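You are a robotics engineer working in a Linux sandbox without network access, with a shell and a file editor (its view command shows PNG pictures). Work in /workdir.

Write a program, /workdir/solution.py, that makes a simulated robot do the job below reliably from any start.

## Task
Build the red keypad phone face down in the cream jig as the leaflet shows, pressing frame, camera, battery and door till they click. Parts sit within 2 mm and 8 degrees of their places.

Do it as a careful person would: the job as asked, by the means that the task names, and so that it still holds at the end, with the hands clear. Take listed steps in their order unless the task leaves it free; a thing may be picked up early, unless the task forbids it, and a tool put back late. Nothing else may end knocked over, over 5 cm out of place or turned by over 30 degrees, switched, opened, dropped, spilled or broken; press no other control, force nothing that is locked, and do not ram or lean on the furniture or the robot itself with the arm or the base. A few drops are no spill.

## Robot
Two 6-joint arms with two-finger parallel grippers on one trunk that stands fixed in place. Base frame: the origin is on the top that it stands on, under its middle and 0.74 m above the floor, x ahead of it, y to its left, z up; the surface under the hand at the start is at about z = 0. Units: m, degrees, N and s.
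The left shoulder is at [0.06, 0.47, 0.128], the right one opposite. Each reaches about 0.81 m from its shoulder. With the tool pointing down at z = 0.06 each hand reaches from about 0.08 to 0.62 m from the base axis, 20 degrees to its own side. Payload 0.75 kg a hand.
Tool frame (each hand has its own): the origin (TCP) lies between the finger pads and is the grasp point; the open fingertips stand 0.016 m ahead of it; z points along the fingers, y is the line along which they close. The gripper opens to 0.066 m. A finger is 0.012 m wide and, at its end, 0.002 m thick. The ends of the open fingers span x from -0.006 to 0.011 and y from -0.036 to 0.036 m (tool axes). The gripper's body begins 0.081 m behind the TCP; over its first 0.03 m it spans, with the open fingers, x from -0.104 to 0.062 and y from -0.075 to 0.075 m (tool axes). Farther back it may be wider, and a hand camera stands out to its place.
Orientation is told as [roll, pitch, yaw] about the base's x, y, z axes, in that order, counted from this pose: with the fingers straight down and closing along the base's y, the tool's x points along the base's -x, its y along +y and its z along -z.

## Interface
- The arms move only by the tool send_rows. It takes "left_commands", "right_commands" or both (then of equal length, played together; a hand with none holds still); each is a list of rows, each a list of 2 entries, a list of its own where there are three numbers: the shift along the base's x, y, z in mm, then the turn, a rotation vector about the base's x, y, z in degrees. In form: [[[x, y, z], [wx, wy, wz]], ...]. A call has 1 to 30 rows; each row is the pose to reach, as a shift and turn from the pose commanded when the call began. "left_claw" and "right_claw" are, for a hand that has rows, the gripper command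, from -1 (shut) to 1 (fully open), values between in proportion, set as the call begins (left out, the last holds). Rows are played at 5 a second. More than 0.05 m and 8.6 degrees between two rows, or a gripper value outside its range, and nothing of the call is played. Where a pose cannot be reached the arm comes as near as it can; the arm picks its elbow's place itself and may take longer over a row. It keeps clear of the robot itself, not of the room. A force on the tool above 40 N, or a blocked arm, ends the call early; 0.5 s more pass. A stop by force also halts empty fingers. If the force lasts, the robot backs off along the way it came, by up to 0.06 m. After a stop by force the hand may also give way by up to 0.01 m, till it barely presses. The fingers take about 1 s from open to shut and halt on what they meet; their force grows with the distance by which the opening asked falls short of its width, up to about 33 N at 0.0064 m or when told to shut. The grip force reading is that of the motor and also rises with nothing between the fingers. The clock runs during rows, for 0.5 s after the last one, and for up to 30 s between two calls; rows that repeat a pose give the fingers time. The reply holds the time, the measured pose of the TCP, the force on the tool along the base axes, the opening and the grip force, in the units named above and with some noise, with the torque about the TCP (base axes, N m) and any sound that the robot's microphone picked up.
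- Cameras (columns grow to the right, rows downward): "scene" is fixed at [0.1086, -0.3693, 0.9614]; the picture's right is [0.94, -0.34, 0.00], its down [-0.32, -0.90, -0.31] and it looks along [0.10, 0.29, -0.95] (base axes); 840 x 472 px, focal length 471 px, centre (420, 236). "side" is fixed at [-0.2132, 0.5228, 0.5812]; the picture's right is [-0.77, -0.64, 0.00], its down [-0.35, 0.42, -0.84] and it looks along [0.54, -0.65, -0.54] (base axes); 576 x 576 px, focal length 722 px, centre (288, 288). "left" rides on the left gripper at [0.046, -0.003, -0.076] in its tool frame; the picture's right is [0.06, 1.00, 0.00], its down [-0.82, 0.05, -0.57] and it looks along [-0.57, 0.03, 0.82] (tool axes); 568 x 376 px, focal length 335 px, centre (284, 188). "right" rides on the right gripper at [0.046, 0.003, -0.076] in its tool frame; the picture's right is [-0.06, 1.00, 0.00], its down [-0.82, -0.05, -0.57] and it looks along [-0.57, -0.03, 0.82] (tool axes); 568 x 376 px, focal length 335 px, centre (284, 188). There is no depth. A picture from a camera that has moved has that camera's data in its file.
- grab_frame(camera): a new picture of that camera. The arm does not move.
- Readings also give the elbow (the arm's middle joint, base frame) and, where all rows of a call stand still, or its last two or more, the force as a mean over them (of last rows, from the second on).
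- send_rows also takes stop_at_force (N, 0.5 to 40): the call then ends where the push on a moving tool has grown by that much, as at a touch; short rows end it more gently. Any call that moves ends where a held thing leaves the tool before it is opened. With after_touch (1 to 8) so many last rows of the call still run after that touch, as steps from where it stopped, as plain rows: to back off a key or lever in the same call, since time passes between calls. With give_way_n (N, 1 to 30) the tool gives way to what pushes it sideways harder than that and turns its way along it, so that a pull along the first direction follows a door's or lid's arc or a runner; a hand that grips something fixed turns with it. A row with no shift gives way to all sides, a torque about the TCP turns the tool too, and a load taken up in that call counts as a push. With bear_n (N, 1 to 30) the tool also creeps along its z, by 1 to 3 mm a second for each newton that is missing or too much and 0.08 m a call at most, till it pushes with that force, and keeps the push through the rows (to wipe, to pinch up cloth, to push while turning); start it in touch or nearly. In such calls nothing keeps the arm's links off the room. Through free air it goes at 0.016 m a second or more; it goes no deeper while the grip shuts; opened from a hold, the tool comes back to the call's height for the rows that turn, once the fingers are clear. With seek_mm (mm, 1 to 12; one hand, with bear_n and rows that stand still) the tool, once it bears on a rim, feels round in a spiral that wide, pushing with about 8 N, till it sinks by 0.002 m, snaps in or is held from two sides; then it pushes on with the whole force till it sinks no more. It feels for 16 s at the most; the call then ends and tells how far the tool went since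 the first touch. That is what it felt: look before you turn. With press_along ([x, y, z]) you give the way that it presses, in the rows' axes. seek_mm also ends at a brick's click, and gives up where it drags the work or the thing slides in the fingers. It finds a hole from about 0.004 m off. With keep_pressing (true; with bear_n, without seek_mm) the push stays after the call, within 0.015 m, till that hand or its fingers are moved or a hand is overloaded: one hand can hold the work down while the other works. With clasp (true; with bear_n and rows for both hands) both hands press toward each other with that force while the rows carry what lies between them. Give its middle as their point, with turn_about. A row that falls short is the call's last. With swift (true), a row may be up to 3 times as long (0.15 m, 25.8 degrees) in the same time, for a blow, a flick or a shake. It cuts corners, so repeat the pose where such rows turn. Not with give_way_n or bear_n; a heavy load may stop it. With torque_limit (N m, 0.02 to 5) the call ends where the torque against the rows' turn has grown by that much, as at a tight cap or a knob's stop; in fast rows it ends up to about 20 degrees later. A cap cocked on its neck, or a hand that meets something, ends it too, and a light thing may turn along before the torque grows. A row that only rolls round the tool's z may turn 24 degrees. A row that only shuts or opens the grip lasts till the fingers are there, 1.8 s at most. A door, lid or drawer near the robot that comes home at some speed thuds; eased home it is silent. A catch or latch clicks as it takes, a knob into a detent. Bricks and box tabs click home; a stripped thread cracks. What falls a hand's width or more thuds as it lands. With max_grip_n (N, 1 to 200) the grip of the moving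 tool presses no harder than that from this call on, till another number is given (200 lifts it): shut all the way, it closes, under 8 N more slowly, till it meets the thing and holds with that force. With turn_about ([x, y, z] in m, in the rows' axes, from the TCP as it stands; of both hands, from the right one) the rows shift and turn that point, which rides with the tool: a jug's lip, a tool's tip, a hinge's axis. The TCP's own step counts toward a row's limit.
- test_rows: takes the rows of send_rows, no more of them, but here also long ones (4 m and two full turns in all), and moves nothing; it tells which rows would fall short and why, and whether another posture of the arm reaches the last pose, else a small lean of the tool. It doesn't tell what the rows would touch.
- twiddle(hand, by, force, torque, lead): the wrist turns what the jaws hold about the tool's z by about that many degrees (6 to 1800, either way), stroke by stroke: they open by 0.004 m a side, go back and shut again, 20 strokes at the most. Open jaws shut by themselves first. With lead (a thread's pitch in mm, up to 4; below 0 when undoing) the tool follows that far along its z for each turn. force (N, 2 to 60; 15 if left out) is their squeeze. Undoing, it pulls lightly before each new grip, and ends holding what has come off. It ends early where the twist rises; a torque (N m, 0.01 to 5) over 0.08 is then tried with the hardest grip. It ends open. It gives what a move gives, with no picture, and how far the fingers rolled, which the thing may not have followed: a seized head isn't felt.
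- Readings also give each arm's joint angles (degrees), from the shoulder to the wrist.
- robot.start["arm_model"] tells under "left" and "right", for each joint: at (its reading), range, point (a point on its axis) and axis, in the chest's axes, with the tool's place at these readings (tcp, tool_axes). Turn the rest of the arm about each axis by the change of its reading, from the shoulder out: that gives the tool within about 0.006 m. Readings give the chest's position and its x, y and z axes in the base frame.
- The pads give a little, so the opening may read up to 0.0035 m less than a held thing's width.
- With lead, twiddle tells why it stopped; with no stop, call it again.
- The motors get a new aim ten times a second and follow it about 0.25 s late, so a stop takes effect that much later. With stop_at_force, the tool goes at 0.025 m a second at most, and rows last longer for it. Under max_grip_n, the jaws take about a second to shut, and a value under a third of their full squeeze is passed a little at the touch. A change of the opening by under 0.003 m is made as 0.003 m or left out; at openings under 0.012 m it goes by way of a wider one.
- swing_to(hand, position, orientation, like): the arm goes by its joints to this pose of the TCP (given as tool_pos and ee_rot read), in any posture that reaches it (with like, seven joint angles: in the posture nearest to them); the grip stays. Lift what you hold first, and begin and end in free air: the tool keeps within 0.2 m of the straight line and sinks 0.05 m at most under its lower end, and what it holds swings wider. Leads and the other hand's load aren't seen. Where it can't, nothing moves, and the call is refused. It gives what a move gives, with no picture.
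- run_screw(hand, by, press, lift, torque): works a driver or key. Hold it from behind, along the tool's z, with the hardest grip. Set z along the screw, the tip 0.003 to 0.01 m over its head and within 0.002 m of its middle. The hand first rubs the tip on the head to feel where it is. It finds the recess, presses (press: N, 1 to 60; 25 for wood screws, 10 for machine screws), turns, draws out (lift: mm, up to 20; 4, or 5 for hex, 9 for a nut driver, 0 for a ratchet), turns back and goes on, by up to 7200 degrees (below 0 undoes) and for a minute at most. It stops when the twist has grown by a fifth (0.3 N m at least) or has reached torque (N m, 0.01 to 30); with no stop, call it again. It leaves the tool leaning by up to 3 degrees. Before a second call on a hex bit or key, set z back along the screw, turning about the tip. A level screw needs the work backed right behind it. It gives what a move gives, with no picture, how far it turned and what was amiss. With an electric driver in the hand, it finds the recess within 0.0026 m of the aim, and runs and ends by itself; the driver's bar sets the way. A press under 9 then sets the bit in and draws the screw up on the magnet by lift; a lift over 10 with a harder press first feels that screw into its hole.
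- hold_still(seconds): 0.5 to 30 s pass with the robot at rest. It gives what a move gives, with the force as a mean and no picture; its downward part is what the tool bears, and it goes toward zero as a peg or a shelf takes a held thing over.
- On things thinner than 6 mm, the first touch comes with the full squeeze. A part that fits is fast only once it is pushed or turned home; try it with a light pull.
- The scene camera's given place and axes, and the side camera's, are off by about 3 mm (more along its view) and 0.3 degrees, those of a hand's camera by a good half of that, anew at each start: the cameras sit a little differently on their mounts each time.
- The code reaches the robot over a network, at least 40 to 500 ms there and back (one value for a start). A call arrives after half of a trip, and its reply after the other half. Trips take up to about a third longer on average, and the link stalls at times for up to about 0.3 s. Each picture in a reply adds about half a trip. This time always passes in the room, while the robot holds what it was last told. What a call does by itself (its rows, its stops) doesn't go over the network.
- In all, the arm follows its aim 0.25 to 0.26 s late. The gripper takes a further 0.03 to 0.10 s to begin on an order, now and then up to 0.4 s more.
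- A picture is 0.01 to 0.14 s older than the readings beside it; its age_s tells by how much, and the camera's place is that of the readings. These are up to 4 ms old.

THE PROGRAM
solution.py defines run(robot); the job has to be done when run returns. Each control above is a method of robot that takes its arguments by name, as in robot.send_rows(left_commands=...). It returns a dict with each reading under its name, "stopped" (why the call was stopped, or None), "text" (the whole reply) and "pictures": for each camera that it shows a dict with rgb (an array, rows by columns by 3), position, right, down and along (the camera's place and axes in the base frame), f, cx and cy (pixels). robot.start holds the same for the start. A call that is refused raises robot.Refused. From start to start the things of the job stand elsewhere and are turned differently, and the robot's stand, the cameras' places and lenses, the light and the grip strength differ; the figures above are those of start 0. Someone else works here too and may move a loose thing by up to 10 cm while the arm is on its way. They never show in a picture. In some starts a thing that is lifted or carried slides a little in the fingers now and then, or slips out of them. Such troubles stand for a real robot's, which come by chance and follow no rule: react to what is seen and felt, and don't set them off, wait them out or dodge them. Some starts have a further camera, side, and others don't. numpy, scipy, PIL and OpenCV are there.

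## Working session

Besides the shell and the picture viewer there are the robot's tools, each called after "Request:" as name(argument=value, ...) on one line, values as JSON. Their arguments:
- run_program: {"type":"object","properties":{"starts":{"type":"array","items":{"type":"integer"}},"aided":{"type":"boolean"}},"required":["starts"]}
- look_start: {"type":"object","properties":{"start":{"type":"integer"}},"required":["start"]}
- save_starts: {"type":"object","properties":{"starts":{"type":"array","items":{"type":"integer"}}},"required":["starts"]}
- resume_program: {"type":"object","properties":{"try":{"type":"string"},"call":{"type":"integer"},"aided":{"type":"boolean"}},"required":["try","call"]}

Start 0 reads:
t: 0.0
left_tool_pos: [0.3431, 0.0793, 0.2084]
left_ee_rot: [1.1, 0.8, -0.3]
left_wrist_force: [-0.6, 0.5, -1.0]
left_ft_torque: [0.02, -0.02, -0.02]
left_gripper_width: 0.0659
left_grasp_force: 0.1
left_joint angles: [54.0, 27.2, 0.0, 55.1, 0.1, 99.1, 53.7]
left_elbow: [0.172, 0.3161, 0.368]
right_tool_pos: [0.3408, -0.3098, 0.234]
right_ee_rot: [-0.6, 0.8, -0.4]
right_wrist_force: [-0.5, -0.2, -0.1]
right_ft_torque: [0.01, 0.0, 0.01]
right_gripper_width: 0.0659
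right_grasp_force: 0.1
right_joint angles: [29.8, -6.2, 0.0, 96.0, -0.1, 91.3, 30.1]
right_elbow: [0.0829, -0.457, 0.4329]
chest position: [0.0001, -0.0, 0.128]
chest axes: [[1.0, 0.0, 0.0], [0.0, 1.0, 0.0], [0.0, 0.0, 1.0]]
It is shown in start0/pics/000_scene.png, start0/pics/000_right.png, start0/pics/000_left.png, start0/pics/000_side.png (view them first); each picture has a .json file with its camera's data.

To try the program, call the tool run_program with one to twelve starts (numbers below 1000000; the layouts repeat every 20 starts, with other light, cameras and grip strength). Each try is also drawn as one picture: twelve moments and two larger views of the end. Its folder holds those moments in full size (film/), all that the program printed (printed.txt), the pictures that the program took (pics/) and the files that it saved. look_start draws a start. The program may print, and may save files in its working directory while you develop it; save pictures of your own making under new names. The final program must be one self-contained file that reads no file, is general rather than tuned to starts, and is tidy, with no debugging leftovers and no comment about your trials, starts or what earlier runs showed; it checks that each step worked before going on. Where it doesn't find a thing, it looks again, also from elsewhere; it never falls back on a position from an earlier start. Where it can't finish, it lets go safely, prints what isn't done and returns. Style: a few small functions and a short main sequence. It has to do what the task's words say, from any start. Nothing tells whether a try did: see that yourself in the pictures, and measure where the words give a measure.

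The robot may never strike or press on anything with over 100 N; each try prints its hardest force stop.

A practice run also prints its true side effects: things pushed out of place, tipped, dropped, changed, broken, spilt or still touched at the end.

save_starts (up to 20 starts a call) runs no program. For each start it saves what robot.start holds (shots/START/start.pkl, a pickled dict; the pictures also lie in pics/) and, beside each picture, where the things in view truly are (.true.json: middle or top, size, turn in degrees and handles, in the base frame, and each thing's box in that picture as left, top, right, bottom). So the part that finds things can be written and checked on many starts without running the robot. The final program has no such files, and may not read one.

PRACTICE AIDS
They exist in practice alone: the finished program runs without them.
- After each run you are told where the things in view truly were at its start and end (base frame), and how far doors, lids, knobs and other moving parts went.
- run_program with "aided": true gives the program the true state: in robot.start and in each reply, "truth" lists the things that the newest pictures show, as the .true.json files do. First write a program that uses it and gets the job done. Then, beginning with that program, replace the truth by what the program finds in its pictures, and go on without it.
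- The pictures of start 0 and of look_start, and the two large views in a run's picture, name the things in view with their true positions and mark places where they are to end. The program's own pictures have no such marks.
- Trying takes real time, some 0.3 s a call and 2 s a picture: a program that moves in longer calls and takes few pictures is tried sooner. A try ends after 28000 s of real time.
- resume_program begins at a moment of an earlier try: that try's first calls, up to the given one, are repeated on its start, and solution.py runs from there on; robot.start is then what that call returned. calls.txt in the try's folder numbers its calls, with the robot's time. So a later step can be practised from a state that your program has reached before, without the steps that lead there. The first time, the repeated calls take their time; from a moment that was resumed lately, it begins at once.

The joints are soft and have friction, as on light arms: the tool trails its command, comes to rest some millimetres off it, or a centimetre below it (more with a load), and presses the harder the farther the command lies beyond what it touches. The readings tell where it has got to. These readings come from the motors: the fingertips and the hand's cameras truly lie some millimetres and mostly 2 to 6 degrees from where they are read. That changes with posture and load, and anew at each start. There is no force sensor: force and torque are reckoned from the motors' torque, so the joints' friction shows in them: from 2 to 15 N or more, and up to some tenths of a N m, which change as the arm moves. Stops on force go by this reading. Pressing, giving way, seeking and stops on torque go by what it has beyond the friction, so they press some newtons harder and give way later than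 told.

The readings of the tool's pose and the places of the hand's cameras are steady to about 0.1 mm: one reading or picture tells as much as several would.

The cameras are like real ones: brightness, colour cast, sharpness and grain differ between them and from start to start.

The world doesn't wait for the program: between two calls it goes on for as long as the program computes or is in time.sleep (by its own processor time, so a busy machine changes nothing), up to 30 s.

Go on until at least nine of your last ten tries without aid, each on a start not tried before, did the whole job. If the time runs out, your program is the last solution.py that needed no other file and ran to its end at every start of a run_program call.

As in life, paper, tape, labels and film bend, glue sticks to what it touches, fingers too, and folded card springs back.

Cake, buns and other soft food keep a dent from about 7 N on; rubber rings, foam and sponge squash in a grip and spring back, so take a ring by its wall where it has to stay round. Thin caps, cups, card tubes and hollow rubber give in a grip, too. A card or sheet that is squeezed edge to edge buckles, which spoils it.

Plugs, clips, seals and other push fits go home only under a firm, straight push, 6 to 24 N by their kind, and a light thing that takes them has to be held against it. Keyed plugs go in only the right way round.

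```bash
cd /workdir && ls -laR . | head -60 && cat start0/pics/*.json | head -200; nproc; free -g; python3 --version; pip list 2>/dev/null
```

```text
.:
total 16
drwxr-xr-x  4 agent agent 4096 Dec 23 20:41 .
drwxr-xr-x 22 root  root  4096 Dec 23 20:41 ..
drwxr-xr-x  2 agent agent 4096 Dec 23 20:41 pics
drwxr-xr-x  3 agent agent 4096 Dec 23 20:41 start0

./pics:
total 8
drwxr-xr-x 2 agent agent 4096 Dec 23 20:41 .
drwxr-xr-x 4 agent agent 4096 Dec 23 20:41 ..

./start0:
total 12
drwxr-xr-x 3 agent agent 4096 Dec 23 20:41 .
drwxr-xr-x 4 agent agent 4096 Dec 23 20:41 ..
drwxr-xr-x 2 agent agent 4096 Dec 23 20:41 pics

./start0/pics:
total 1824
drwxr-xr-x 2 agent agent   4096 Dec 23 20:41 .
drwxr-xr-x 3 agent agent   4096 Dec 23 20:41 ..
-rw-r--r-- 1 agent agent    196 Jan  1  1970 000_left.json
-rw-r--r-- 1 agent agent 281224 Jan  1  1970 000_left.png
-rw-r--r-- 1 agent agent    200 Jan  1  1970 000_right.json
-rw-r--r-- 1 agent agent 340860 Jan  1  1970 000_right.png
-rw-r--r-- 1 agent agent    199 Jan  1  1970 000_scene.json
-rw-r--r-- 1 agent agent 673150 Jan  1  1970 000_scene.png
-rw-r--r-- 1 agent agent    199 Jan  1  1970 000_side.json
-rw-r--r-- 1 agent agent 539708 Jan  1  1970 000_side.png
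{"position": [0.298, 0.0755, 0.2851], "right": [-0.0559, 0.9983, 0.0183], "down": [0.8246, 0.0357, 0.5646], "along": [0.563, 0.0466, -0.8252], "f": 334.8, "cx": 284.0, "cy": 188.0, "age_s": 0.025}{"position": [0.2957, -0.3056, 0.3109], "right": [0.0648, 0.9978, -0.0132], "down": [0.8248, -0.0461, 0.5636], "along": [0.5618, -0.0474, -0.826], "f": 334.8, "cx": 284.0, "cy": 188.0, "age_s": 0.023}{"position": [0.1086, -0.3693, 0.9614], "right": [0.9414, -0.3374, 0.0], "down": [-0.3211, -0.8958, -0.3073], "along": [0.1037, 0.2893, -0.9516], "f": 471.3, "cx": 420.0, "cy": 236.0, "age_s": 0.077}{"position": [-0.2132, 0.5228, 0.5812], "right": [-0.7681, -0.6403, 0.0], "down": [-0.3467, 0.416, -0.8407], "along": [0.5383, -0.6457, -0.5415], "f": 722.1, "cx": 288.0, "cy": 288.0, "age_s": 0.067}2
               total        used        free      shared  buff/cache   available
Mem:               3           0           3           0           0           3
Swap:              0           0           0
Python 3.13.15
```

View /workdir/start0/pics/000_scene.png

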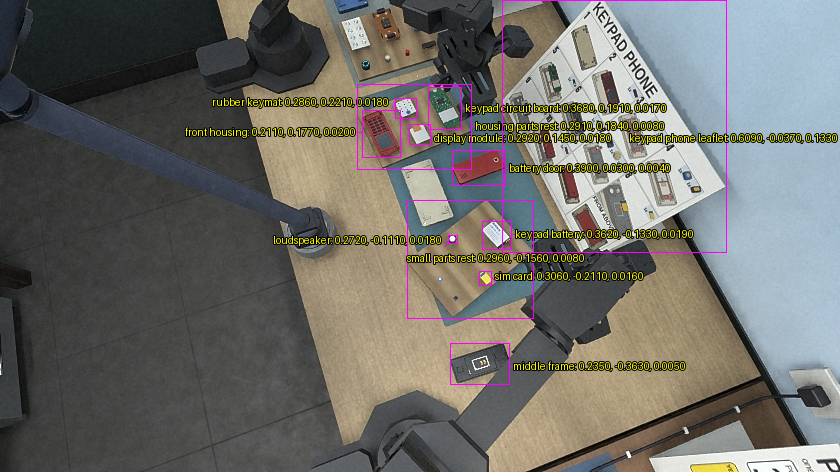

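View /workdir/start0/pics/000_right.png

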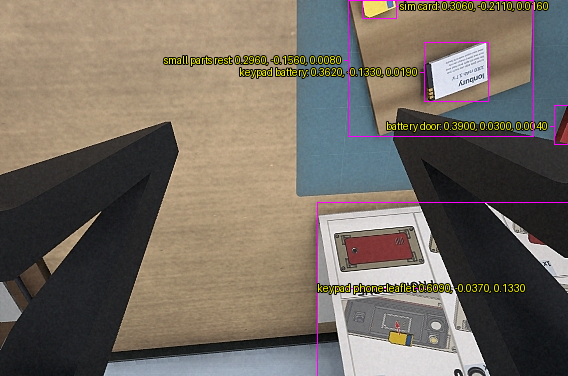

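View /workdir/start0/pics/000_left.png

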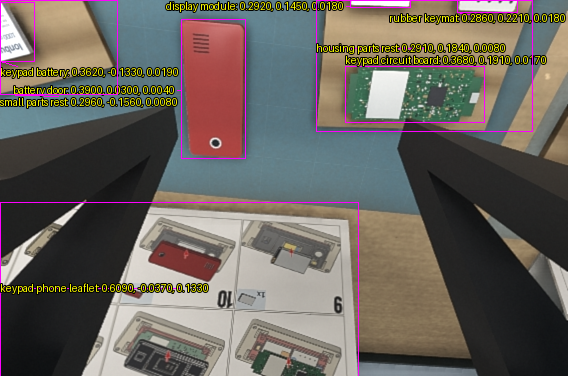

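View /workdir/start0/pics/000_side.png

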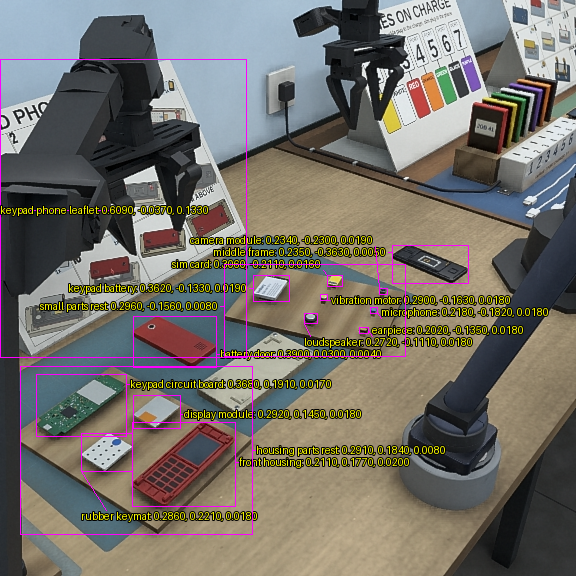

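Request:
save_starts(starts=[0,1,2,3,4,5,6,7,8,9,10,11,12,13,14,15,16,17,18,19])

```text
shots/0: start.pkl, pics/000_scene.true.json, pics/000_right.true.json, pics/000_left.true.json, pics/000_side.true.json
shots/1: start.pkl, pics/000_scene.true.json, pics/000_right.true.json, pics/000_left.true.json, pics/000_side.true.json
shots/2: start.pkl, pics/000_scene.true.json, pics/000_right.true.json, pics/000_left.true.json, pics/000_side.true.json
shots/3: start.pkl, pics/000_scene.true.json, pics/000_right.true.json, pics/000_left.true.json, pics/000_side.true.json
shots/4: start.pkl, pics/000_scene.true.json, pics/000_right.true.json, pics/000_left.true.json, pics/000_side.true.json
shots/5: start.pkl, pics/000_scene.true.json, pics/000_right.true.json, pics/000_left.true.json, pics/000_side.true.json
shots/6: start.pkl, pics/000_scene.true.json, pics/000_right.true.json, pics/000_left.true.json, pics/000_side.true.json
shots/7: start.pkl, pics/000_scene.true.json, pics/000_right.true.json, pics/000_left.true.json, pics/000_side.true.json
shots/8: start.pkl, pics/000_scene.true.json, pics/000_right.true.json, pics/000_left.true.json, pics/000_side.true.json
shots/9: start.pkl, pics/000_scene.true.json, pics/000_right.true.json, pics/000_left.true.json, pics/000_side.true.json
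shots/10: start.pkl, pics/000_scene.true.json, pics/000_right.true.json, pics/000_left.true.json, pics/000_side.true.json
shots/11: start.pkl, pics/000_scene.true.json, pics/000_right.true.json, pics/000_left.true.json, pics/000_side.true.json
shots/12: start.pkl, pics/000_scene.true.json, pics/000_right.true.json, pics/000_left.true.json, pics/000_side.true.json
shots/13: start.pkl, pics/000_scene.true.json, pics/000_right.true.json, pics/000_left.true.json, pics/000_side.true.json
shots/14: start.pkl, pics/000_scene.true.json, pics/000_right.true.json, pics/000_left.true.json, pics/000_side.true.json
shots/15: start.pkl, pics/000_scene.true.json, pics/000_right.true.json, pics/000_left.true.json, pics/000_side.true.json
shots/16: start.pkl, pics/000_scene.true.json, pics/000_right.true.json, pics/000_left.true.json, pics/000_side.true.json
shots/17: start.pkl, pics/000_scene.true.json, pics/000_right.true.json, pics/000_left.true.json, pics/000_side.true.json
shots/18: start.pkl, pics/000_scene.true.json, pics/000_right.true.json, pics/000_left.true.json, pics/000_side.true.json
shots/19: start.pkl, pics/000_scene.true.json, pics/000_right.true.json, pics/000_left.true.json, pics/000_side.true.json
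```

```bash
cd /workdir && ls shots/0 shots/0/pics shots/1/pics; python3 -c "
import json
for c in ['scene','side']:
    d=json.load(open('shots/0/pics/000_%s.true.json'%c))
    print(type(d))
    for x in (d if isinstance(d,list) else d.items()): print(x)
"; python3 -c "
import pickle
d=pickle.load(open('shots/0/start.pkl','rb'))
for k,v in d.items():
    if k=='pictures':
        for c,p in v.items(): print(c,{a:(b if a!='rgb' else b.shape) for a,b in p.items()})
    else: print(k,v)
"; python3 -c "import numpy,scipy,cv2,PIL;print(numpy.__version__,scipy.__version__,cv2.__version__,PIL.__version__)"; which gcc g++ cc; python3 -c "import torch"; python3 -c "import matplotlib"; python3 -c "import mujoco"
```

```text
shots/0:
pics
start.pkl

shots/0/pics:
000_left.json
000_left.png
000_left.true.json
000_right.json
000_right.png
000_right.true.json
000_scene.json
000_scene.png
000_scene.true.json
000_side.json
000_side.png
000_side.true.json

shots/1/pics:
000_left.json
000_left.png
000_left.true.json
000_right.json
000_right.png
000_right.true.json
000_scene.json
000_scene.png
000_scene.true.json
000_side.json
000_side.png
000_side.true.json
<class 'dict'>
('time_s', 0.0)
('things', [{'name': 'front housing', 'centre': [0.211, 0.177, 0.02], 'size': [0.112, 0.048, 0.007], 'yaw': -85.0, 'tilt': 0, 'foot_top_z': [0.016, 0.023], 'box': [362, 110, 400, 157]}, {'name': 'rubber keymat', 'centre': [0.286, 0.221, 0.018], 'size': [0.04, 0.036, 0.003], 'yaw': -85.0, 'tilt': 0, 'foot_top_z': [0.016, 0.019], 'box': [395, 98, 416, 118]}, {'name': 'display module', 'centre': [0.292, 0.145, 0.018], 'size': [0.041, 0.034, 0.003], 'yaw': -85.0, 'tilt': 0, 'foot_top_z': [0.016, 0.019], 'box': [409, 124, 430, 144]}, {'name': 'earpiece', 'centre': [0.202, -0.135, 0.018], 'size': [0.007, 0.012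, 0.003], 'yaw': -71.0, 'tilt': 0, 'foot_top_z': [0.016, 0.019]}, {'name': 'microphone', 'centre': [0.218, -0.182, 0.018], 'size': [0.008, 0.008, 0.003], 'yaw': -71.0, 'tilt': 0, 'foot_top_z': [0.016, 0.019]}, {'name': 'keypad circuit board', 'centre': [0.368, 0.191, 0.017], 'size': [0.106, 0.043, 0.003], 'yaw': -85.0, 'tilt': 0, 'foot_top_z': [0.016, 0.019], 'box': [428, 87, 461, 129]}, {'name': 'loudspeaker', 'centre': [0.272, -0.111, 0.018], 'size': [0.018, 0.018, 0.005], 'yaw': -71.0, 'tilt': 0, 'foot_top_z': [0.016, 0.021], 'box': [448, 235, 457, 243]}, {'name': 'vibration motor', 'centre': [0.29, -0.163, 0.018], 'size': [0.01, 0.01, 0.003], 'yaw': -71.0, 'tilt': 0, 'foot_top_z': [0.016, 0.019]}, {'name': 'sim card', 'centre': [0.306, -0.211, 0.016], 'size': [0.025, 0.015, 0.001], 'yaw': -71.0, 'tilt': 0, 'foot_top_z': [0.016, 0.017], 'box': [479, 271, 491, 285]}, {'name': 'middle frame', 'centre': [0.235, -0.363, 0.005], 'size': [0.112, 0.048, 0.009], 'yaw': 177.0, 'tilt': 0, 'foot_top_z': [0.0, 0.009], 'box': [450, 343, 509, 384]}, {'name': 'camera module', 'centre': [0.234, -0.23, 0.019], 'size': [0.009, 0.009, 0.006], 'yaw': -71.0, 'tilt': 0, 'foot_top_z': [0.016, 0.022]}, {'name': 'keypad battery', 'centre': [0.362, -0.133, 0.019], 'size': [0.053, 0.034, 0.005], 'yaw': -71.0, 'tilt': 0, 'foot_top_z': [0.016, 0.021], 'box': [482, 221, 511, 249]}, {'name': 'battery door', 'centre': [0.39, 0.03, 0.004], 'size': [0.112, 0.048, 0.008], 'yaw': 2.0, 'tilt': 0, 'foot_top_z': [0.0, 0.008], 'box': [452, 150, 505, 185]}, {'name': 'housing parts rest', 'centre': [0.291, 0.184, 0.008], 'size': [0.15, 0.22, 0.016], 'yaw': -85.0, 'tilt': 0, 'foot_top_z': [0.0, 0.016], 'box': [357, 84, 471, 169]}, {'name': 'small parts rest', 'centre': [0.296, -0.156, 0.008], 'size': [0.15, 0.22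, 0.016], 'yaw': -71.0, 'tilt': 0, 'foot_top_z': [0.0, 0.016], 'box': [407, 200, 533, 318]}, {'name': 'keypad phone leaflet', 'centre': [0.609, -0.037, 0.133], 'size': [0.42, 0.193, 0.265], 'yaw': -88.0, 'tilt': 0, 'foot_top_z': [0.0, 0.265], 'box': [502, 0, 726, 252]}])
<class 'dict'>
('time_s', 0.0)
('things', [{'name': 'front housing', 'centre': [0.211, 0.177, 0.02], 'size': [0.112, 0.048, 0.007], 'yaw': -85.0, 'tilt': 0, 'foot_top_z': [0.016, 0.023], 'box': [132, 422, 235, 506]}, {'name': 'rubber keymat', 'centre': [0.286, 0.221, 0.018], 'size': [0.04, 0.036, 0.003], 'yaw': -85.0, 'tilt': 0, 'foot_top_z': [0.016, 0.019], 'box': [81, 433, 132, 471]}, {'name': 'display module', 'centre': [0.292, 0.145, 0.018], 'size': [0.041, 0.034, 0.003], 'yaw': -85.0, 'tilt': 0, 'foot_top_z': [0.016, 0.019], 'box': [133, 395, 180, 428]}, {'name': 'earpiece', 'centre': [0.202, -0.135, 0.018], 'size': [0.007, 0.012, 0.003], 'yaw': -71.0, 'tilt': 0, 'foot_top_z': [0.016, 0.019], 'box': [359, 327, 368, 333]}, {'name': 'microphone', 'centre': [0.218, -0.182, 0.018], 'size': [0.008, 0.008, 0.003], 'yaw': -71.0, 'tilt': 0, 'foot_top_z': [0.016, 0.019], 'box': [370, 307, 377, 313]}, {'name': 'keypad circuit board', 'centre': [0.368, 0.191, 0.017], 'size': [0.106, 0.043, 0.003], 'yaw': -85.0, 'tilt': 0, 'foot_top_z': [0.016, 0.019], 'box': [36, 374, 126, 436]}, {'name': 'loudspeaker', 'centre': [0.272, -0.111, 0.018], 'size': [0.018, 0.018, 0.005], 'yaw': -71.0, 'tilt': 0, 'foot_top_z': [0.016, 0.021], 'box': [304, 313, 317, 323]}, {'name': 'vibration motor', 'centre': [0.29, -0.163, 0.018], 'size': [0.01, 0.01, 0.003], 'yaw': -71.0, 'tilt': 0, 'foot_top_z': [0.016, 0.019], 'box': [320, 294, 327, 300]}, {'name': 'sim card', 'centre': [0.306, -0.211, 0.016], 'size': [0.025, 0.015, 0.001], 'yaw':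 -71.0, 'tilt': 0, 'foot_top_z': [0.016, 0.017], 'box': [327, 275, 342, 286]}, {'name': 'middle frame', 'centre': [0.235, -0.363, 0.005], 'size': [0.112, 0.048, 0.009], 'yaw': 177.0, 'tilt': 0, 'foot_top_z': [0.0, 0.009], 'box': [392, 245, 468, 283]}, {'name': 'camera module', 'centre': [0.234, -0.23, 0.019], 'size': [0.009, 0.009, 0.006], 'yaw': -71.0, 'tilt': 0, 'foot_top_z': [0.016, 0.022], 'box': [379, 288, 387, 294]}, {'name': 'keypad battery', 'centre': [0.362, -0.133, 0.019], 'size': [0.053, 0.034, 0.005], 'yaw': -71.0, 'tilt': 0, 'foot_top_z': [0.016, 0.021], 'box': [253, 275, 289, 301]}, {'name': 'battery door', 'centre': [0.39, 0.03, 0.004], 'size': [0.112, 0.048, 0.008], 'yaw': 2.0, 'tilt': 0, 'foot_top_z': [0.0, 0.008], 'box': [133, 316, 216, 367]}, {'name': 'housing parts rest', 'centre': [0.291, 0.184, 0.008], 'size': [0.15, 0.22, 0.016], 'yaw': -85.0, 'tilt': 0, 'foot_top_z': [0.0, 0.016], 'box': [20, 366, 252, 534]}, {'name': 'small parts rest', 'centre': [0.296, -0.156, 0.008], 'size': [0.15, 0.22, 0.016], 'yaw': -71.0, 'tilt': 0, 'foot_top_z': [0.0, 0.016], 'box': [224, 264, 405, 356]}, {'name': 'keypad phone leaflet', 'centre': [0.609, -0.037, 0.133], 'size': [0.42, 0.193, 0.265], 'yaw': -88.0, 'tilt': 0, 'foot_top_z': [0.0, 0.265], 'box': [0, 59, 246, 357]}])
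stopped None
text t: 0.0
left_tool_pos: [0.3431, 0.0793, 0.2084]
left_ee_rot: [1.1, 0.8, -0.3]
left_wrist_force: [-0.6, 0.5, -1.0]
left_ft_torque: [0.02, -0.02, -0.02]
left_gripper_width: 0.0659
left_grasp_force: 0.1
left_joint angles: [54.0, 27.2, 0.0, 55.1, 0.1, 99.1, 53.7]
left_elbow: [0.172, 0.3161, 0.368]
right_tool_pos: [0.3408, -0.3098, 0.234]
right_ee_rot: [-0.6, 0.8, -0.4]
right_wrist_force: [-0.5, -0.2, -0.1]
right_ft_torque: [0.01, 0.0, 0.01]
right_gripper_width: 0.0659
right_grasp_force: 0.1
right_joint angles: [29.8, -6.2, 0.0, 96.0, -0.1, 91.3, 30.1]
right_elbow: [0.0829, -0.457, 0.4329]
chest position: [0.0001, -0.0, 0.128]
chest axes: [[1.0, 0.0, 0.0], [0.0, 1.0, 0.0], [0.0, 0.0, 1.0]]
t 0.0
left_tool_pos [0.3431, 0.0793, 0.2084]
left_ee_rot [1.1, 0.8, -0.3]
left_wrist_force [-0.6, 0.5, -1.0]
left_ft_torque [0.02, -0.02, -0.02]
left_gripper_width 0.0659
left_grasp_force 0.1
left_joint angles [54.0, 27.2, 0.0, 55.1, 0.1, 99.1, 53.7]
left_elbow [0.172, 0.3161, 0.368]
right_tool_pos [0.3408, -0.3098, 0.234]
right_ee_rot [-0.6, 0.8, -0.4]
right_wrist_force [-0.5, -0.2, -0.1]
right_ft_torque [0.01, 0.0, 0.01]
right_gripper_width 0.0659
right_grasp_force 0.1
right_joint angles [29.8, -6.2, 0.0, 96.0, -0.1, 91.3, 30.1]
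right_elbow [0.0829, -0.457, 0.4329]
chest position [0.0001, -0.0, 0.128]
chest axes [[1.0, 0.0, 0.0], [0.0, 1.0, 0.0], [0.0, 0.0, 1.0]]
scene {'position': array([ 0.1086, -0.3693,  0.9614]), 'right': array([ 0.9414, -0.3374,  0.    ]), 'down': array([-0.3211, -0.8958, -0.3073]), 'along': array([ 0.1037,  0.2893, -0.9516]), 'f': 471.3, 'cx': 420.0, 'cy': 236.0, 'age_s': 0.077, 'rgb': (472, 840, 3)}
right {'position': array([ 0.2957, -0.3056,  0.3109]), 'right': array([ 0.0648,  0.9978, -0.0132]), 'down': array([ 0.8248, -0.0461,  0.5636]), 'along': array([ 0.5618, -0.0474, -0.826 ]), 'f': 334.8, 'cx': 284.0, 'cy': 188.0, 'age_s': 0.023, 'rgb': (376, 568, 3)}
left {'position': array([0.298 , 0.0755, 0.2851]), 'right': array([-0.0559,  0.9983,  0.0183]), 'down': array([0.8246, 0.0357, 0.5646]), 'along': array([ 0.563 ,  0.0466, -0.8252]), 'f': 334.8, 'cx': 284.0, 'cy': 188.0, 'age_s': 0.025, 'rgb': (376, 568, 3)}
side {'position': array([-0.2132,  0.5228,  0.5812]), 'right': array([-0.7681, -0.6403,  0.    ]), 'down': array([-0.3467,  0.416 , -0.8407]), 'along': array([ 0.5383, -0.6457, -0.5415]), 'f': 722.1, 'cx': 288.0, 'cy': 288.0, 'age_s': 0.067, 'rgb': (576, 576, 3)}
arm_model {'left': {'at': [54.03, 27.15, 0.0, 55.11, 0.06, 99.1, 53.65], 'range': [[-175.0, 175.0], [-104.0, 70.0], [0.0, 0.0], [2.0, 178.0], [-175.0, 175.0], [-105.0, 126.0], [-175.0, 175.0]], 'point': [[0.06, 0.47, -0.048], [0.06, 0.47, 0.0], [0.06, 0.47, 0.0], [0.1715, 0.3163, 0.2398], [0.2879, 0.1559, 0.2667], [0.3461, 0.0757, 0.2802], [0.3446, 0.0777, 0.1755]], 'axis': [[0.0, 0.0, -1.0], [0.8094, 0.5873, 0.0], [0.0, 0.0, 0.0], [0.8094, 0.5873, 0.0], [-0.582, 0.802, -0.1346], [0.8094, 0.5872, -0.001], [0.0148, -0.0187, 0.9997]], 'slides': [False, False, False, False, False, False, False], 'tcp': [0.3432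, 0.0794, 0.0805], 'tool_axes': [[-0.9999, 0.0059, 0.0141], [0.0061, 0.9998, 0.0186], [-0.014, 0.0187, -0.9997]]}, 'right': {'at': [29.78, -6.17, 0.0, 95.99, -0.11, 91.28, 30.11], 'range': [[-175.0, 175.0], [-104.0, 70.0], [0.0, 0.0], [2.0, 178.0], [-175.0, 175.0], [-105.0, 126.0], [-175.0, 175.0]], 'point': [[0.06, -0.47, -0.048], [0.06, -0.47, 0.0], [0.06, -0.47, 0.0], [0.0834, -0.4566, 0.3047], [0.257, -0.3573, 0.3054], [0.3438, -0.3076, 0.3057], [0.3421, -0.3088, 0.201]], 'axis': [[0.0, 0.0, 1.0], [-0.4967, 0.8679, 0.0], [0.0, 0.0, 0.0], [-0.4967, 0.8679, 0.0], [0.8679, 0.4967, 0.0033], [-0.4967, 0.8679, -0.0019], [-0.0155, -0.0111, -0.9998]], 'slides': [False, False, False, False, False, False, False], 'tcp': [0.3407, -0.3098, 0.106], 'tool_axes': [[-0.9999, 0.0067, 0.0147], [0.0065, 0.9999, -0.0112], [-0.0148, -0.0111, -0.9998]]}}
2.3.5 1.16.1 4.12.0 12.3.0which: no gcc in (/usr/local/sbin:/usr/local/bin:/usr/sbin:/usr/bin:/sbin:/bin)
which: no g++ in (/usr/local/sbin:/usr/local/bin:/usr/sbin:/usr/bin:/sbin:/bin)
which: no cc in (/usr/local/sbin:/usr/local/bin:/usr/sbin:/usr/bin:/sbin:/bin)
Traceback (most recent call last):
  File "<string>", line 1, in <module>
    import torch
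ModuleNotFoundError: No module named 'torch'
Traceback (most recent call last):
  File "<string>", line 1, in <module>
    import matplotlib
ModuleNotFoundError: No module named 'matplotlib'
```

```bash
cd /workdir && mkdir -p dev && cat > dev/sheet.py <<'E'
import pickle,sys,numpy as np,cv2
ims=[]
for s in range(20):
    d=pickle.load(open(f'shots/{s}/start.pkl','rb'))
    im=d['pictures']['scene']['rgb'][:,:,::-1].copy()
    cv2.putText(im,str(s),(10,40),0,1.3,(0,255,255),2)
    ims.append(im)
for k in range(0,20,6):
    g=ims[k:k+6]
    while len(g)<6: g.append(np.zeros_like(ims[0]))
    cv2.imwrite(f'dev/sheet{k//6}.png',np.vstack([np.hstack(g[i:i+2]) for i in (0,2,4)]))
E
python3 dev/sheet.py; python3 - <<'E'
import pickle,json,numpy as np
for s in range(20):
    d=pickle.load(open(f'/workdir/shots/{s}/start.pkl','rb'))
    T={}
    for c in d['pictures']:
        for x in json.load(open(f'/workdir/shots/{s}/pics/000_{c}.true.json'))['things']: T[x['name']]=x
    f=lambda n:'%s %.3f,%.3f,%.3f %4d'%(n.split()[0][:5],*T[n]['centre'],T[n]['yaw']) if n in T else n+' none'
    print(s,len(T),'|'.join(f(n) for n in ['housing parts rest','small parts rest','middle frame','battery door','keypad phone leaflet']))
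    print('    ',d['left_tool_pos'],d['right_tool_pos'],d['chest position'],d['pictures']['scene']['position'],d['pictures']['scene']['f'],d['pictures']['left']['f'],d['pictures']['right']['f'],d['arm_model']['left']['point'][1], d['arm_model']['right']['point'][1])
E
```

```text
0 16 housi 0.291,0.184,0.008  -85|small 0.296,-0.156,0.008  -71|middl 0.235,-0.363,0.005  177|batte 0.390,0.030,0.004    2|keypa 0.609,-0.037,0.133  -88
     [0.3431, 0.0793, 0.2084] [0.3408, -0.3098, 0.234] [0.0001, -0.0, 0.128] [ 0.1086 -0.3693  0.9614] 471.3 334.8 334.8 [0.06, 0.47, 0.0] [0.06, -0.47, 0.0]
1 16 housi 0.331,0.194,0.008  -91|small 0.248,-0.190,0.008 -113|middl 0.109,0.086,0.005  160|batte 0.383,0.028,0.004  -61|keypad phone leaflet none
     [0.3167, 0.1573, 0.274] [0.2674, -0.1078, 0.266] [0.0, 0.0, 0.1279] [-0.1827  0.2864  1.2674] 648.4 334.8 334.8 [0.06, 0.47, 0.0] [0.06, -0.47, 0.0]
2 16 housi 0.387,0.205,0.008  -90|small 0.235,-0.229,0.008  -65|middl 0.182,-0.022,0.005   76|batte 0.367,0.013,0.004   82|keypa 0.614,0.046,0.133  -90
     [0.3404, 0.0944, 0.2464] [0.3417, -0.2405, 0.2623] [0.0, -0.0, 0.1282] [-0.0286 -0.2229  0.9828] 440.7 334.8 334.8 [0.06, 0.47, 0.0] [0.06, -0.47, 0.0]
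3 16 housing parts rest none|small parts rest none|middl 0.103,-0.123,0.005  133|batte 0.436,-0.049,0.004 -118|keypad phone leaflet none
     [0.3962, 0.4688, 0.2923] [0.2925, -0.3369, 0.2999] [0.0, 0.0, 0.1279] [-0.0582  0.2673  1.0595] 580.5 334.8 334.8 [0.06, 0.47, 0.0] [0.06, -0.47, 0.0]
4 16 housi 0.198,0.128,0.008  -97|small 0.220,-0.245,0.008  -99|middl 0.368,-0.074,0.005  152|batte 0.174,-0.037,0.004  -96|keypa 0.602,-0.070,0.133  -94
     [0.352, 0.0248, 0.2076] [0.4047, -0.3158, 0.2107] [0.0, 0.0001, 0.1279] [ 0.0372 -0.3544  0.9566] 648.4 334.8 334.8 [0.06, 0.47, 0.0] [0.06, -0.47, 0.0]
5 16 housi 0.312,0.216,0.008  -89|small 0.314,-0.192,0.008 -107|middl 0.353,0.044,0.005  -89|batte 0.441,0.045,0.004 -107|keypad phone leaflet none
     [0.3196, 0.1514, 0.2515] [0.3239, -0.1373, 0.2094] [-0.0001, -0.0001, 0.128] [-0.0147  0.1791  0.9035] 479.4 334.8 334.8 [0.06, 0.47, 0.0] [0.06, -0.47, 0.0]
6 16 housi 0.199,0.160,0.008  -76|small 0.243,-0.275,0.008  -94|middl 0.302,-0.076,0.005 -108|batte 0.394,-0.005,0.004  -87|keypa 0.567,-0.095,0.133  -93
     [0.2874, 0.0068, 0.2076] [0.3339, -0.2514, 0.2695] [-0.0001, -0.0001, 0.1281] [ 0.0122 -0.2335  0.9667] 597.9 334.8 334.8 [0.06, 0.47, 0.0] [0.06, -0.47, 0.0]
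7 16 housi 0.246,0.183,0.008  -78|small 0.257,-0.205,0.008  -58|middl 0.343,0.004,0.005 -106|batte 0.429,0.021,0.004  -89|keypa 0.587,0.017,0.133  -86
     [0.3388, 0.0962, 0.2084] [0.379, -0.1731, 0.21] [0.0, -0.0, 0.128] [-0.0615  0.1637  1.2987] 648.4 334.8 334.8 [0.06, 0.47, 0.0] [0.06, -0.47, 0.0]
8 16 housi 0.313,0.126,0.008  -91|small 0.234,-0.319,0.008 -100|middl 0.348,-0.065,0.005   99|batte 0.091,-0.108,0.004  -65|keypa 0.559,0.013,0.133  -91
     [0.2871, 0.01, 0.208] [0.3685, -0.4485, 0.2576] [-0.0001, 0.0, 0.128] [-0.1366 -0.2526  0.9869] 532.8 334.8 334.8 [0.06, 0.47, 0.0] [0.06, -0.47, 0.0]
9 16 housi 0.310,0.226,0.008  -81|small 0.200,-0.186,0.008  -57|middl 0.358,0.038,0.005  -76|batte 0.435,0.010,0.004  -90|keypa 0.580,-0.059,0.133  -92
     [0.3265, 0.1338, 0.2461] [0.3101, -0.1681, 0.245] [0.0001, -0.0002, 0.1281] [ 0.0195 -0.1752  0.9948] 454.8 334.8 334.8 [0.06, 0.47, 0.0] [0.06, -0.47, 0.0]
10 16 housi 0.296,0.201,0.008  -83|small 0.308,-0.176,0.008  -89|middl 0.166,0.038,0.005   37|batte 0.348,0.021,0.004  -93|keypa 0.585,0.008,0.133  -93
     [0.3308, 0.123, 0.2097] [0.3168, -0.1549, 0.2104] [0.0, -0.0, 0.1279] [0.1224 0.0063 0.98  ] 577.5 334.8 334.8 [0.06, 0.47, 0.0] [0.06, -0.47, 0.0]
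11 16 housi 0.350,0.157,0.008  -92|small 0.357,-0.259,0.008  -92|middl 0.154,-0.162,0.005  123|batte 0.352,-0.101,0.004  136|keypa 0.587,0.036,0.133  -90
     [0.3505, 0.0324, 0.2075] [0.33, -0.2562, 0.2844] [0.0, -0.0001, 0.128] [-0.0545  0.0636  0.9847] 613.5 334.8 334.8 [0.06, 0.47, 0.0] [0.06, -0.47, 0.0]
12 16 housi 0.259,0.111,0.008  -92|small 0.258,-0.283,0.008 -113|middl 0.306,-0.081,0.005  -97|batte 0.378,-0.086,0.004  -88|keypa 0.542,-0.166,0.133  -91
     [0.287, -0.0014, 0.2073] [0.2961, -0.3342, 0.2385] [0.0, 0.0001, 0.1281] [-0.0158 -0.2207  0.9574] 596.2 334.8 334.8 [0.06, 0.47, 0.0] [0.06, -0.47, 0.0]
13 16 housi 0.211,0.233,0.008  -89|small 0.272,-0.185,0.008  -84|middl 0.339,-0.015,0.005  -95|batte 0.426,-0.010,0.004  -88|keypa 0.579,-0.048,0.133  -88
     [0.3199, 0.1507, 0.2464] [0.3285, -0.1247, 0.2092] [0.0, -0.0, 0.1281] [-0.0925 -0.1284  0.9686] 546.4 334.8 334.8 [0.06, 0.47, 0.0] [0.06, -0.47, 0.0]
14 16 housi 0.324,0.212,0.008  -97|small 0.333,-0.213,0.008 -106|middl 0.127,-0.154,0.005   99|batte 0.364,0.023,0.004  -65|keypa 0.605,0.081,0.133  -93
     [0.3386, 0.0978, 0.209] [0.3526, -0.2236, 0.2108] [0.0, -0.0, 0.1279] [-0.2467  0.6109  0.6128] 648.4 334.8 334.8 [0.06, 0.47, 0.0] [0.06, -0.47, 0.0]
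15 16 housi 0.272,0.197,0.008  -85|small 0.330,-0.162,0.008  -96|middl 0.123,-0.199,0.005  -81|batte 0.377,0.017,0.004  -13|keypa 0.603,0.090,0.133  -89
     [0.338, 0.1002, 0.2093] [0.3607, -0.2093, 0.2304] [-0.0, 0.0001, 0.1279] [-0.0462  0.1091  1.0049] 524.5 334.8 334.8 [0.06, 0.47, 0.0] [0.06, -0.47, 0.0]
16 16 housi 0.328,0.147,0.008  -98|small parts rest none|middl 0.357,-0.020,0.005  -99|batte 0.451,-0.035,0.004   72|keypad phone leaflet none
     [0.3404, 0.0886, 0.2085] [0.2954, -0.1947, 0.3007] [0.0001, -0.0002, 0.1281] [ 0.0819 -0.0345  0.9686] 559.9 334.8 334.8 [0.06, 0.47, 0.0] [0.06, -0.47, 0.0]
17 16 housi 0.218,0.199,0.008  -86|small 0.370,-0.208,0.008  -92|middl 0.156,-0.145,0.005  119|batte 0.407,-0.003,0.004  105|keypa 0.590,0.132,0.133  -84
     [0.3409, 0.0888, 0.2085] [0.3588, -0.2123, 0.2105] [0.0001, -0.0001, 0.1281] [-0.1181 -0.0674  0.9795] 517.1 334.8 334.8 [0.06, 0.47, 0.0] [0.06, -0.47, 0.0]
18 16 housi 0.357,0.081,0.008  -94|small 0.333,-0.286,0.008  -93|middl 0.104,-0.097,0.005  148|batte 0.411,-0.127,0.004 -109|keypa 0.621,-0.026,0.133  -92
     [0.3513, 0.0269, 0.2076] [0.3636, -0.3748, 0.2687] [-0.0002, 0.0001, 0.128] [ 0.0024 -0.2449  1.0349] 490.4 334.8 334.8 [0.06, 0.47, 0.0] [0.06, -0.47, 0.0]
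19 16 housi 0.292,0.225,0.008  -88|small 0.219,-0.194,0.008  -88|middl 0.125,0.023,0.005   60|batte 0.362,-0.040,0.004 -129|keypa 0.564,0.121,0.133  -90
     [0.3276, 0.1329, 0.2098] [0.3593, -0.2127, 0.2105] [0.0001, 0.0001, 0.128] [ 0.0492 -0.2465  0.998 ] 554.5 334.8 334.8 [0.06, 0.47, 0.0] [0.06, -0.47, 0.0]
```

View /workdir/dev/sheet0.png

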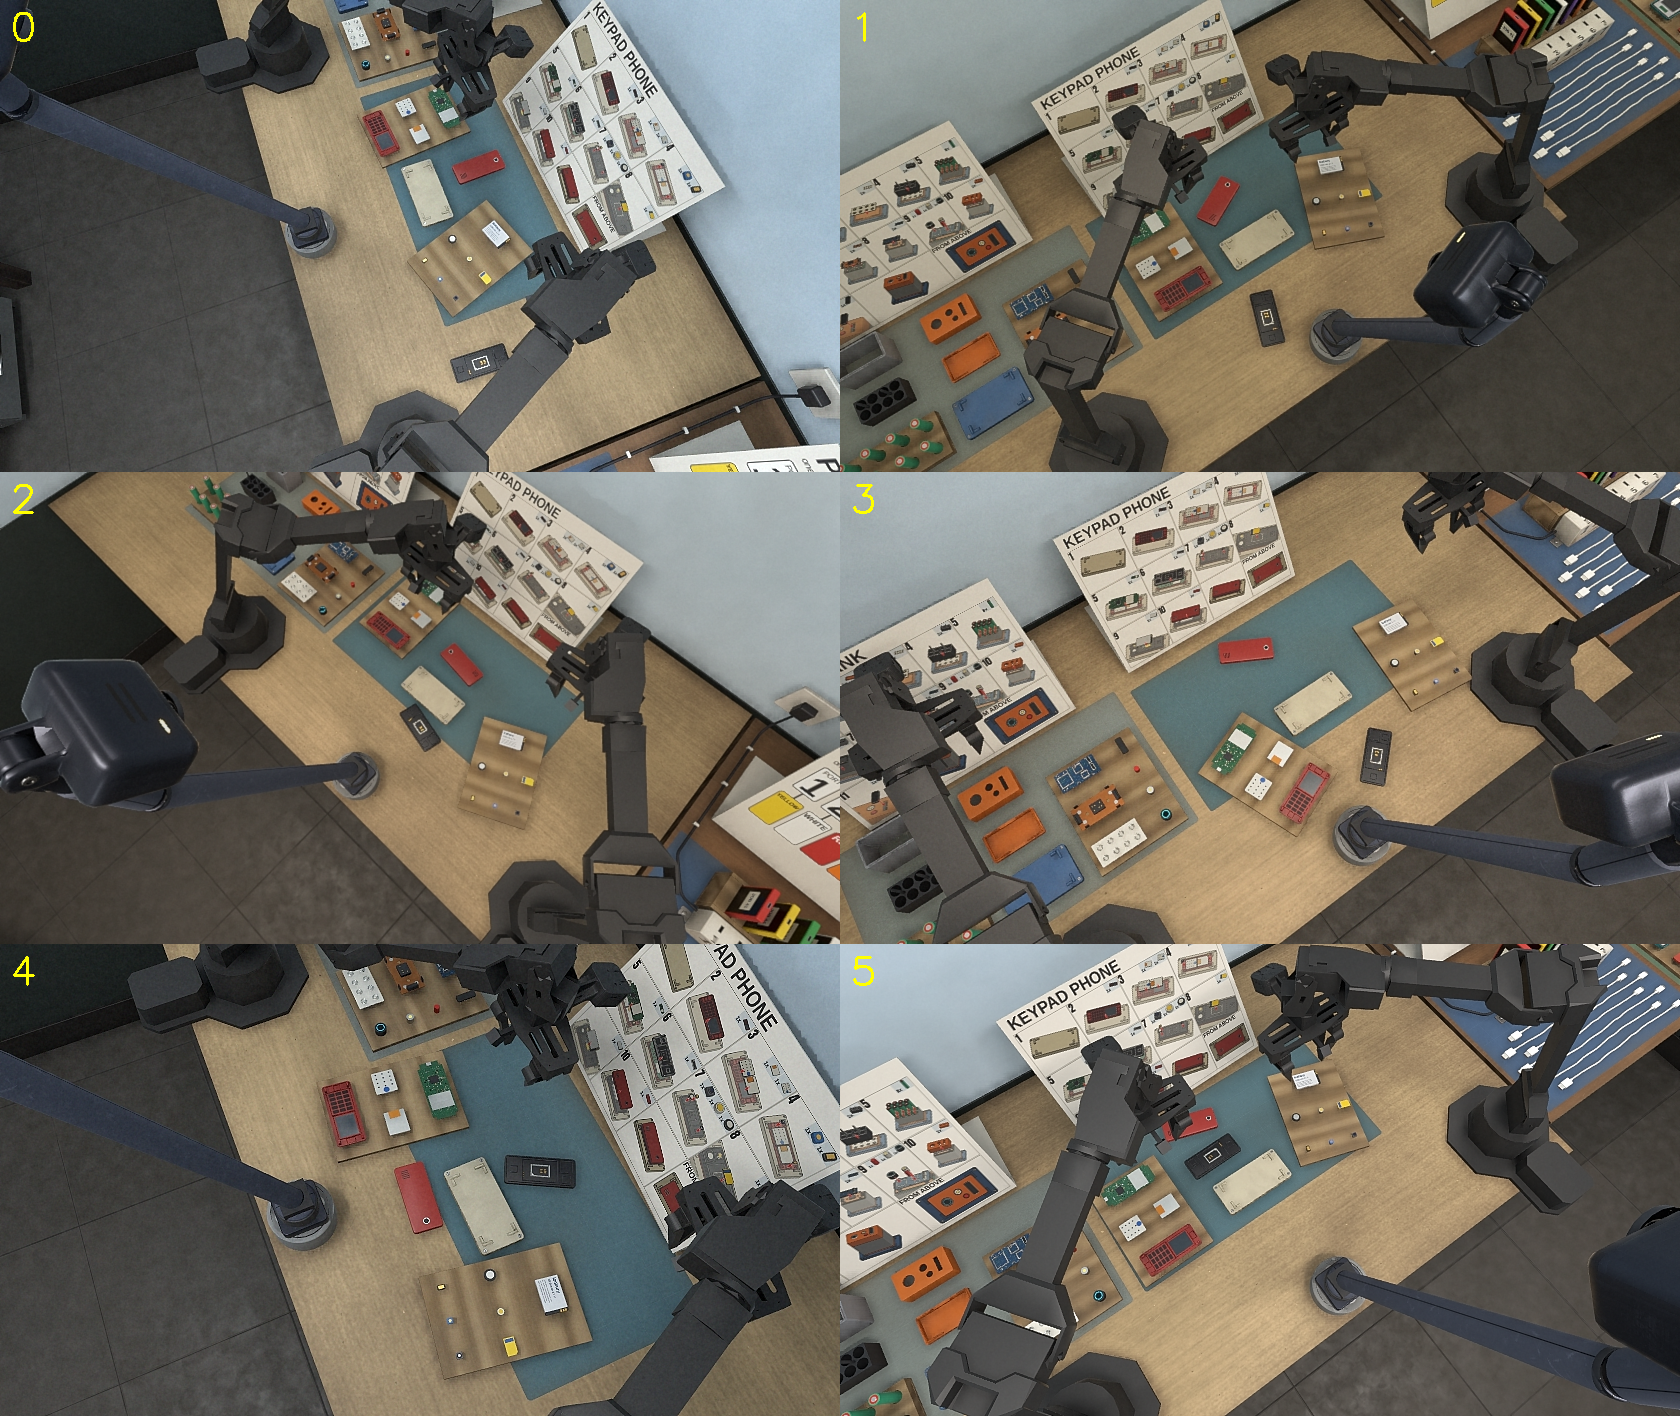

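```bash
cd /workdir && cat > dev/top.py <<'E'
import pickle,sys,numpy as np,cv2
def ortho(p,x0,x1,y0,y1,res,z=0.008):
    xs=np.arange(x1,x0,-res); ys=np.arange(y1,y0,-res)
    X,Y=np.meshgrid(xs,ys,indexing='ij')
    P=np.stack([X,Y,np.full_like(X,z)],-1)-p['position']
    d=P@p['along']
    u=(P@p['right'])/d*p['f']+p['cx']-.5; v=(P@p['down'])/d*p['f']+p['cy']-.5
    return cv2.remap(p['rgb'][:,:,::-1].copy(),u.astype('f4'),v.astype('f4'),cv2.INTER_CUBIC)
if __name__=='__main__':
    ims=[]
    for s in range(20):
        d=pickle.load(open(f'shots/{s}/start.pkl','rb'))
        im=ortho(d['pictures']['scene'],0,0.56,-0.48,0.42,0.002)
        cv2.putText(im,str(s),(10,30),0,1,(0,255,255),2)
        ims.append(im)
    cv2.imwrite('dev/tops.png',np.vstack([np.hstack(ims[i:i+4]) for i in range(0,20,4)]))
E
python3 dev/top.py
```

```text
(no output)
```

View /workdir/dev/tops.png

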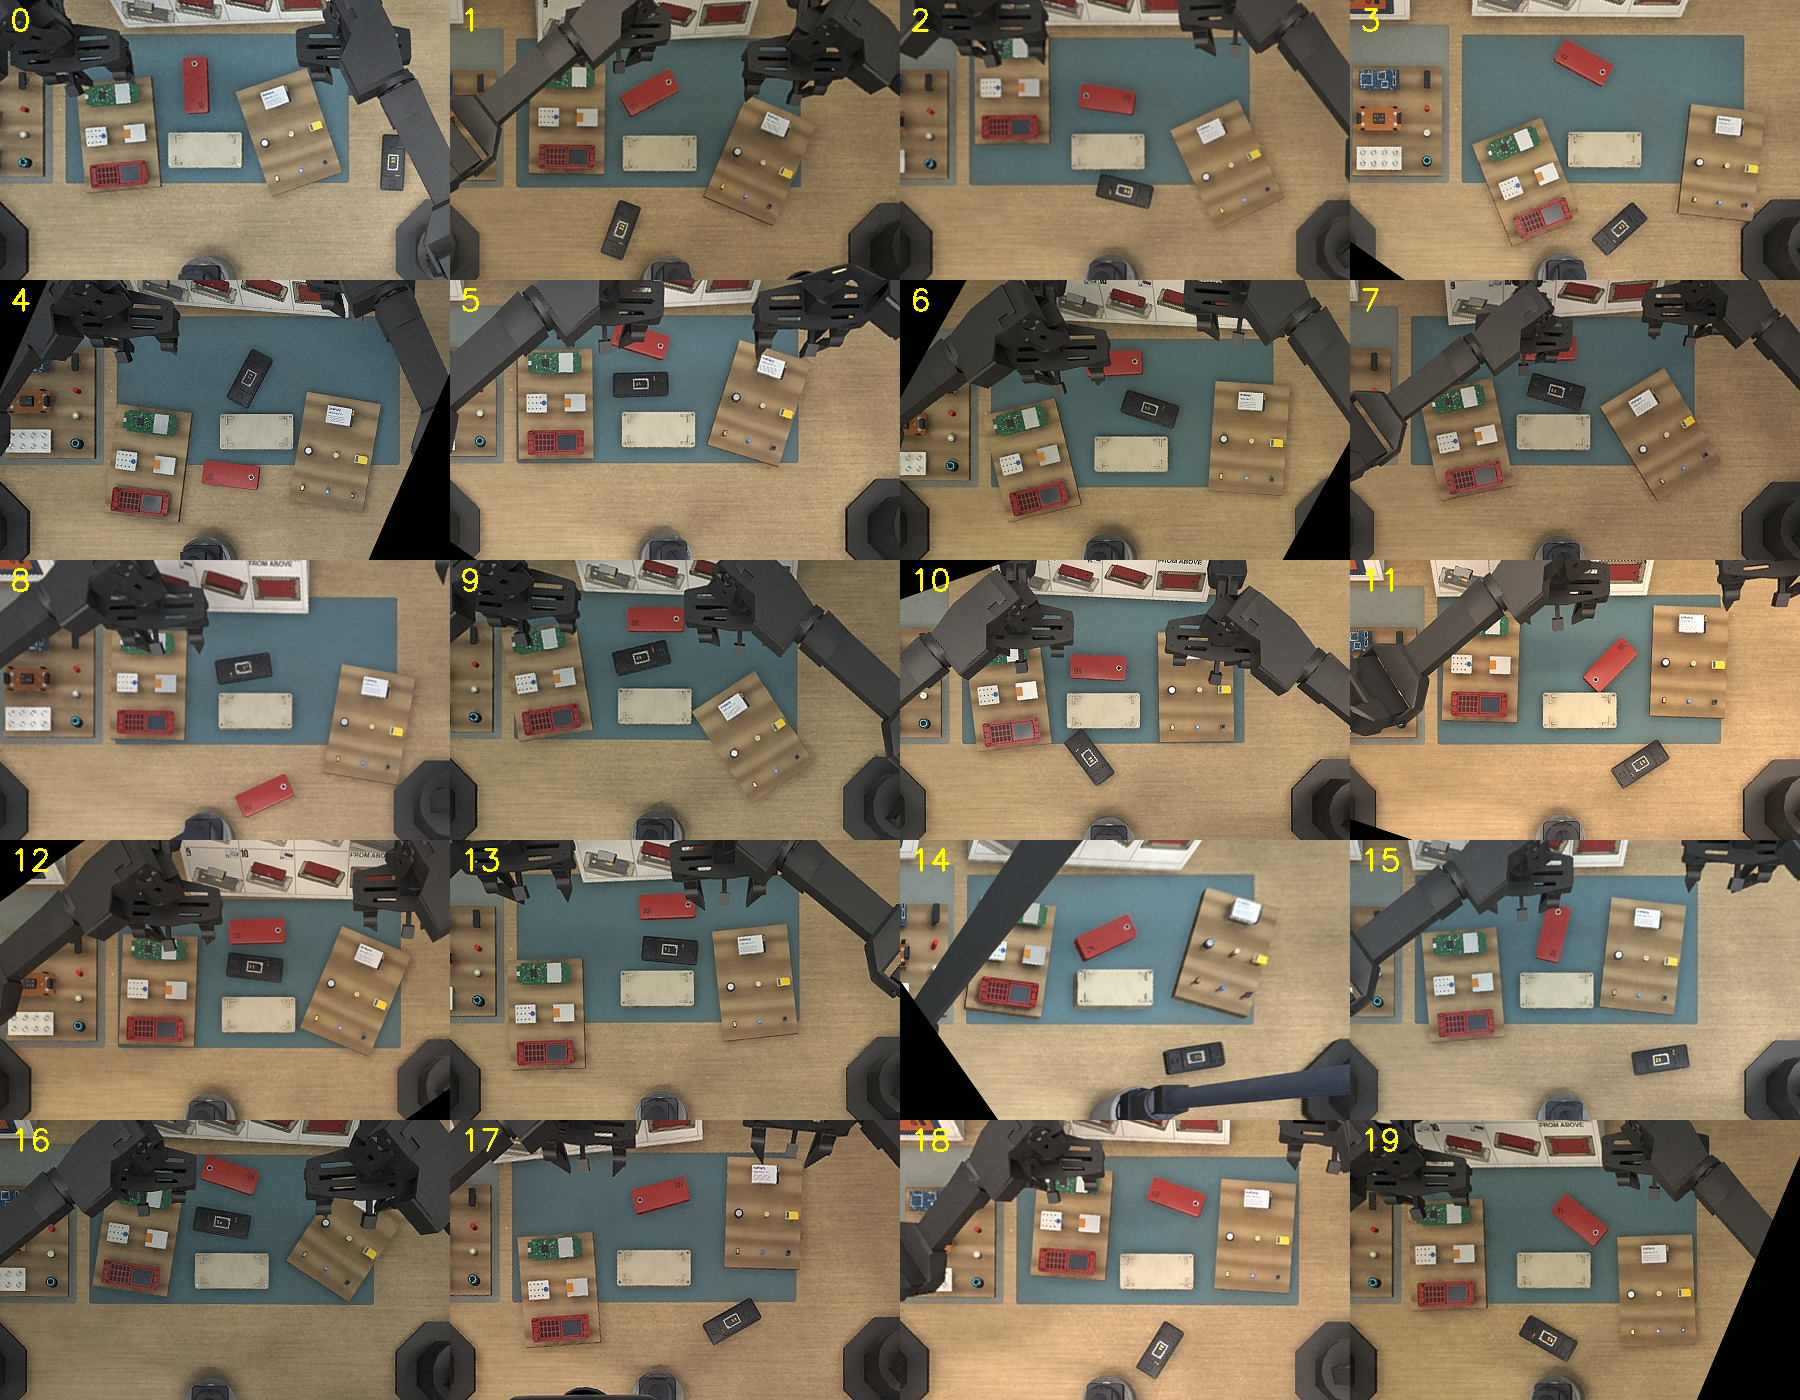

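Request:
look_start(start=3)

```text
t: 0.0
left_tool_pos: [0.3962, 0.4688, 0.2923]
left_ee_rot: [0.1, 1.1, 0.0]
left_wrist_force: [0.5, 0.0, 0.0]
left_ft_torque: [0.02, -0.02, -0.01]
left_gripper_width: 0.0659
left_grasp_force: 0.1
left_joint angles: [0.3, -2.4, 0.0, 80.5, -0.1, 103.1, 0.2]
left_elbow: [0.1071, 0.4699, 0.43]
right_tool_pos: [0.2925, -0.3369, 0.2999]
right_ee_rot: [-0.5, 0.9, 0.2]
right_wrist_force: [-0.1, -0.5, 0.7]
right_ft_torque: [-0.03, 0.02, 0.01]
right_gripper_width: 0.0659
right_grasp_force: 0.1
right_joint angles: [29.7, -15.2, 0.0, 92.4, 0.1, 103.8, 29.5]
right_elbow: [0.042, -0.4799, 0.433]
chest position: [0.0, 0.0, 0.1279]
chest axes: [[1.0, 0.0004, 0.0], [-0.0004, 1.0, 0.0], [0.0, 0.0, 1.0]]
pictures: runs/002_start3/pics/000_scene.png, runs/002_start3/pics/000_right.png, runs/002_start3/pics/000_left.png, runs/002_start3/pics/000_side.png
```

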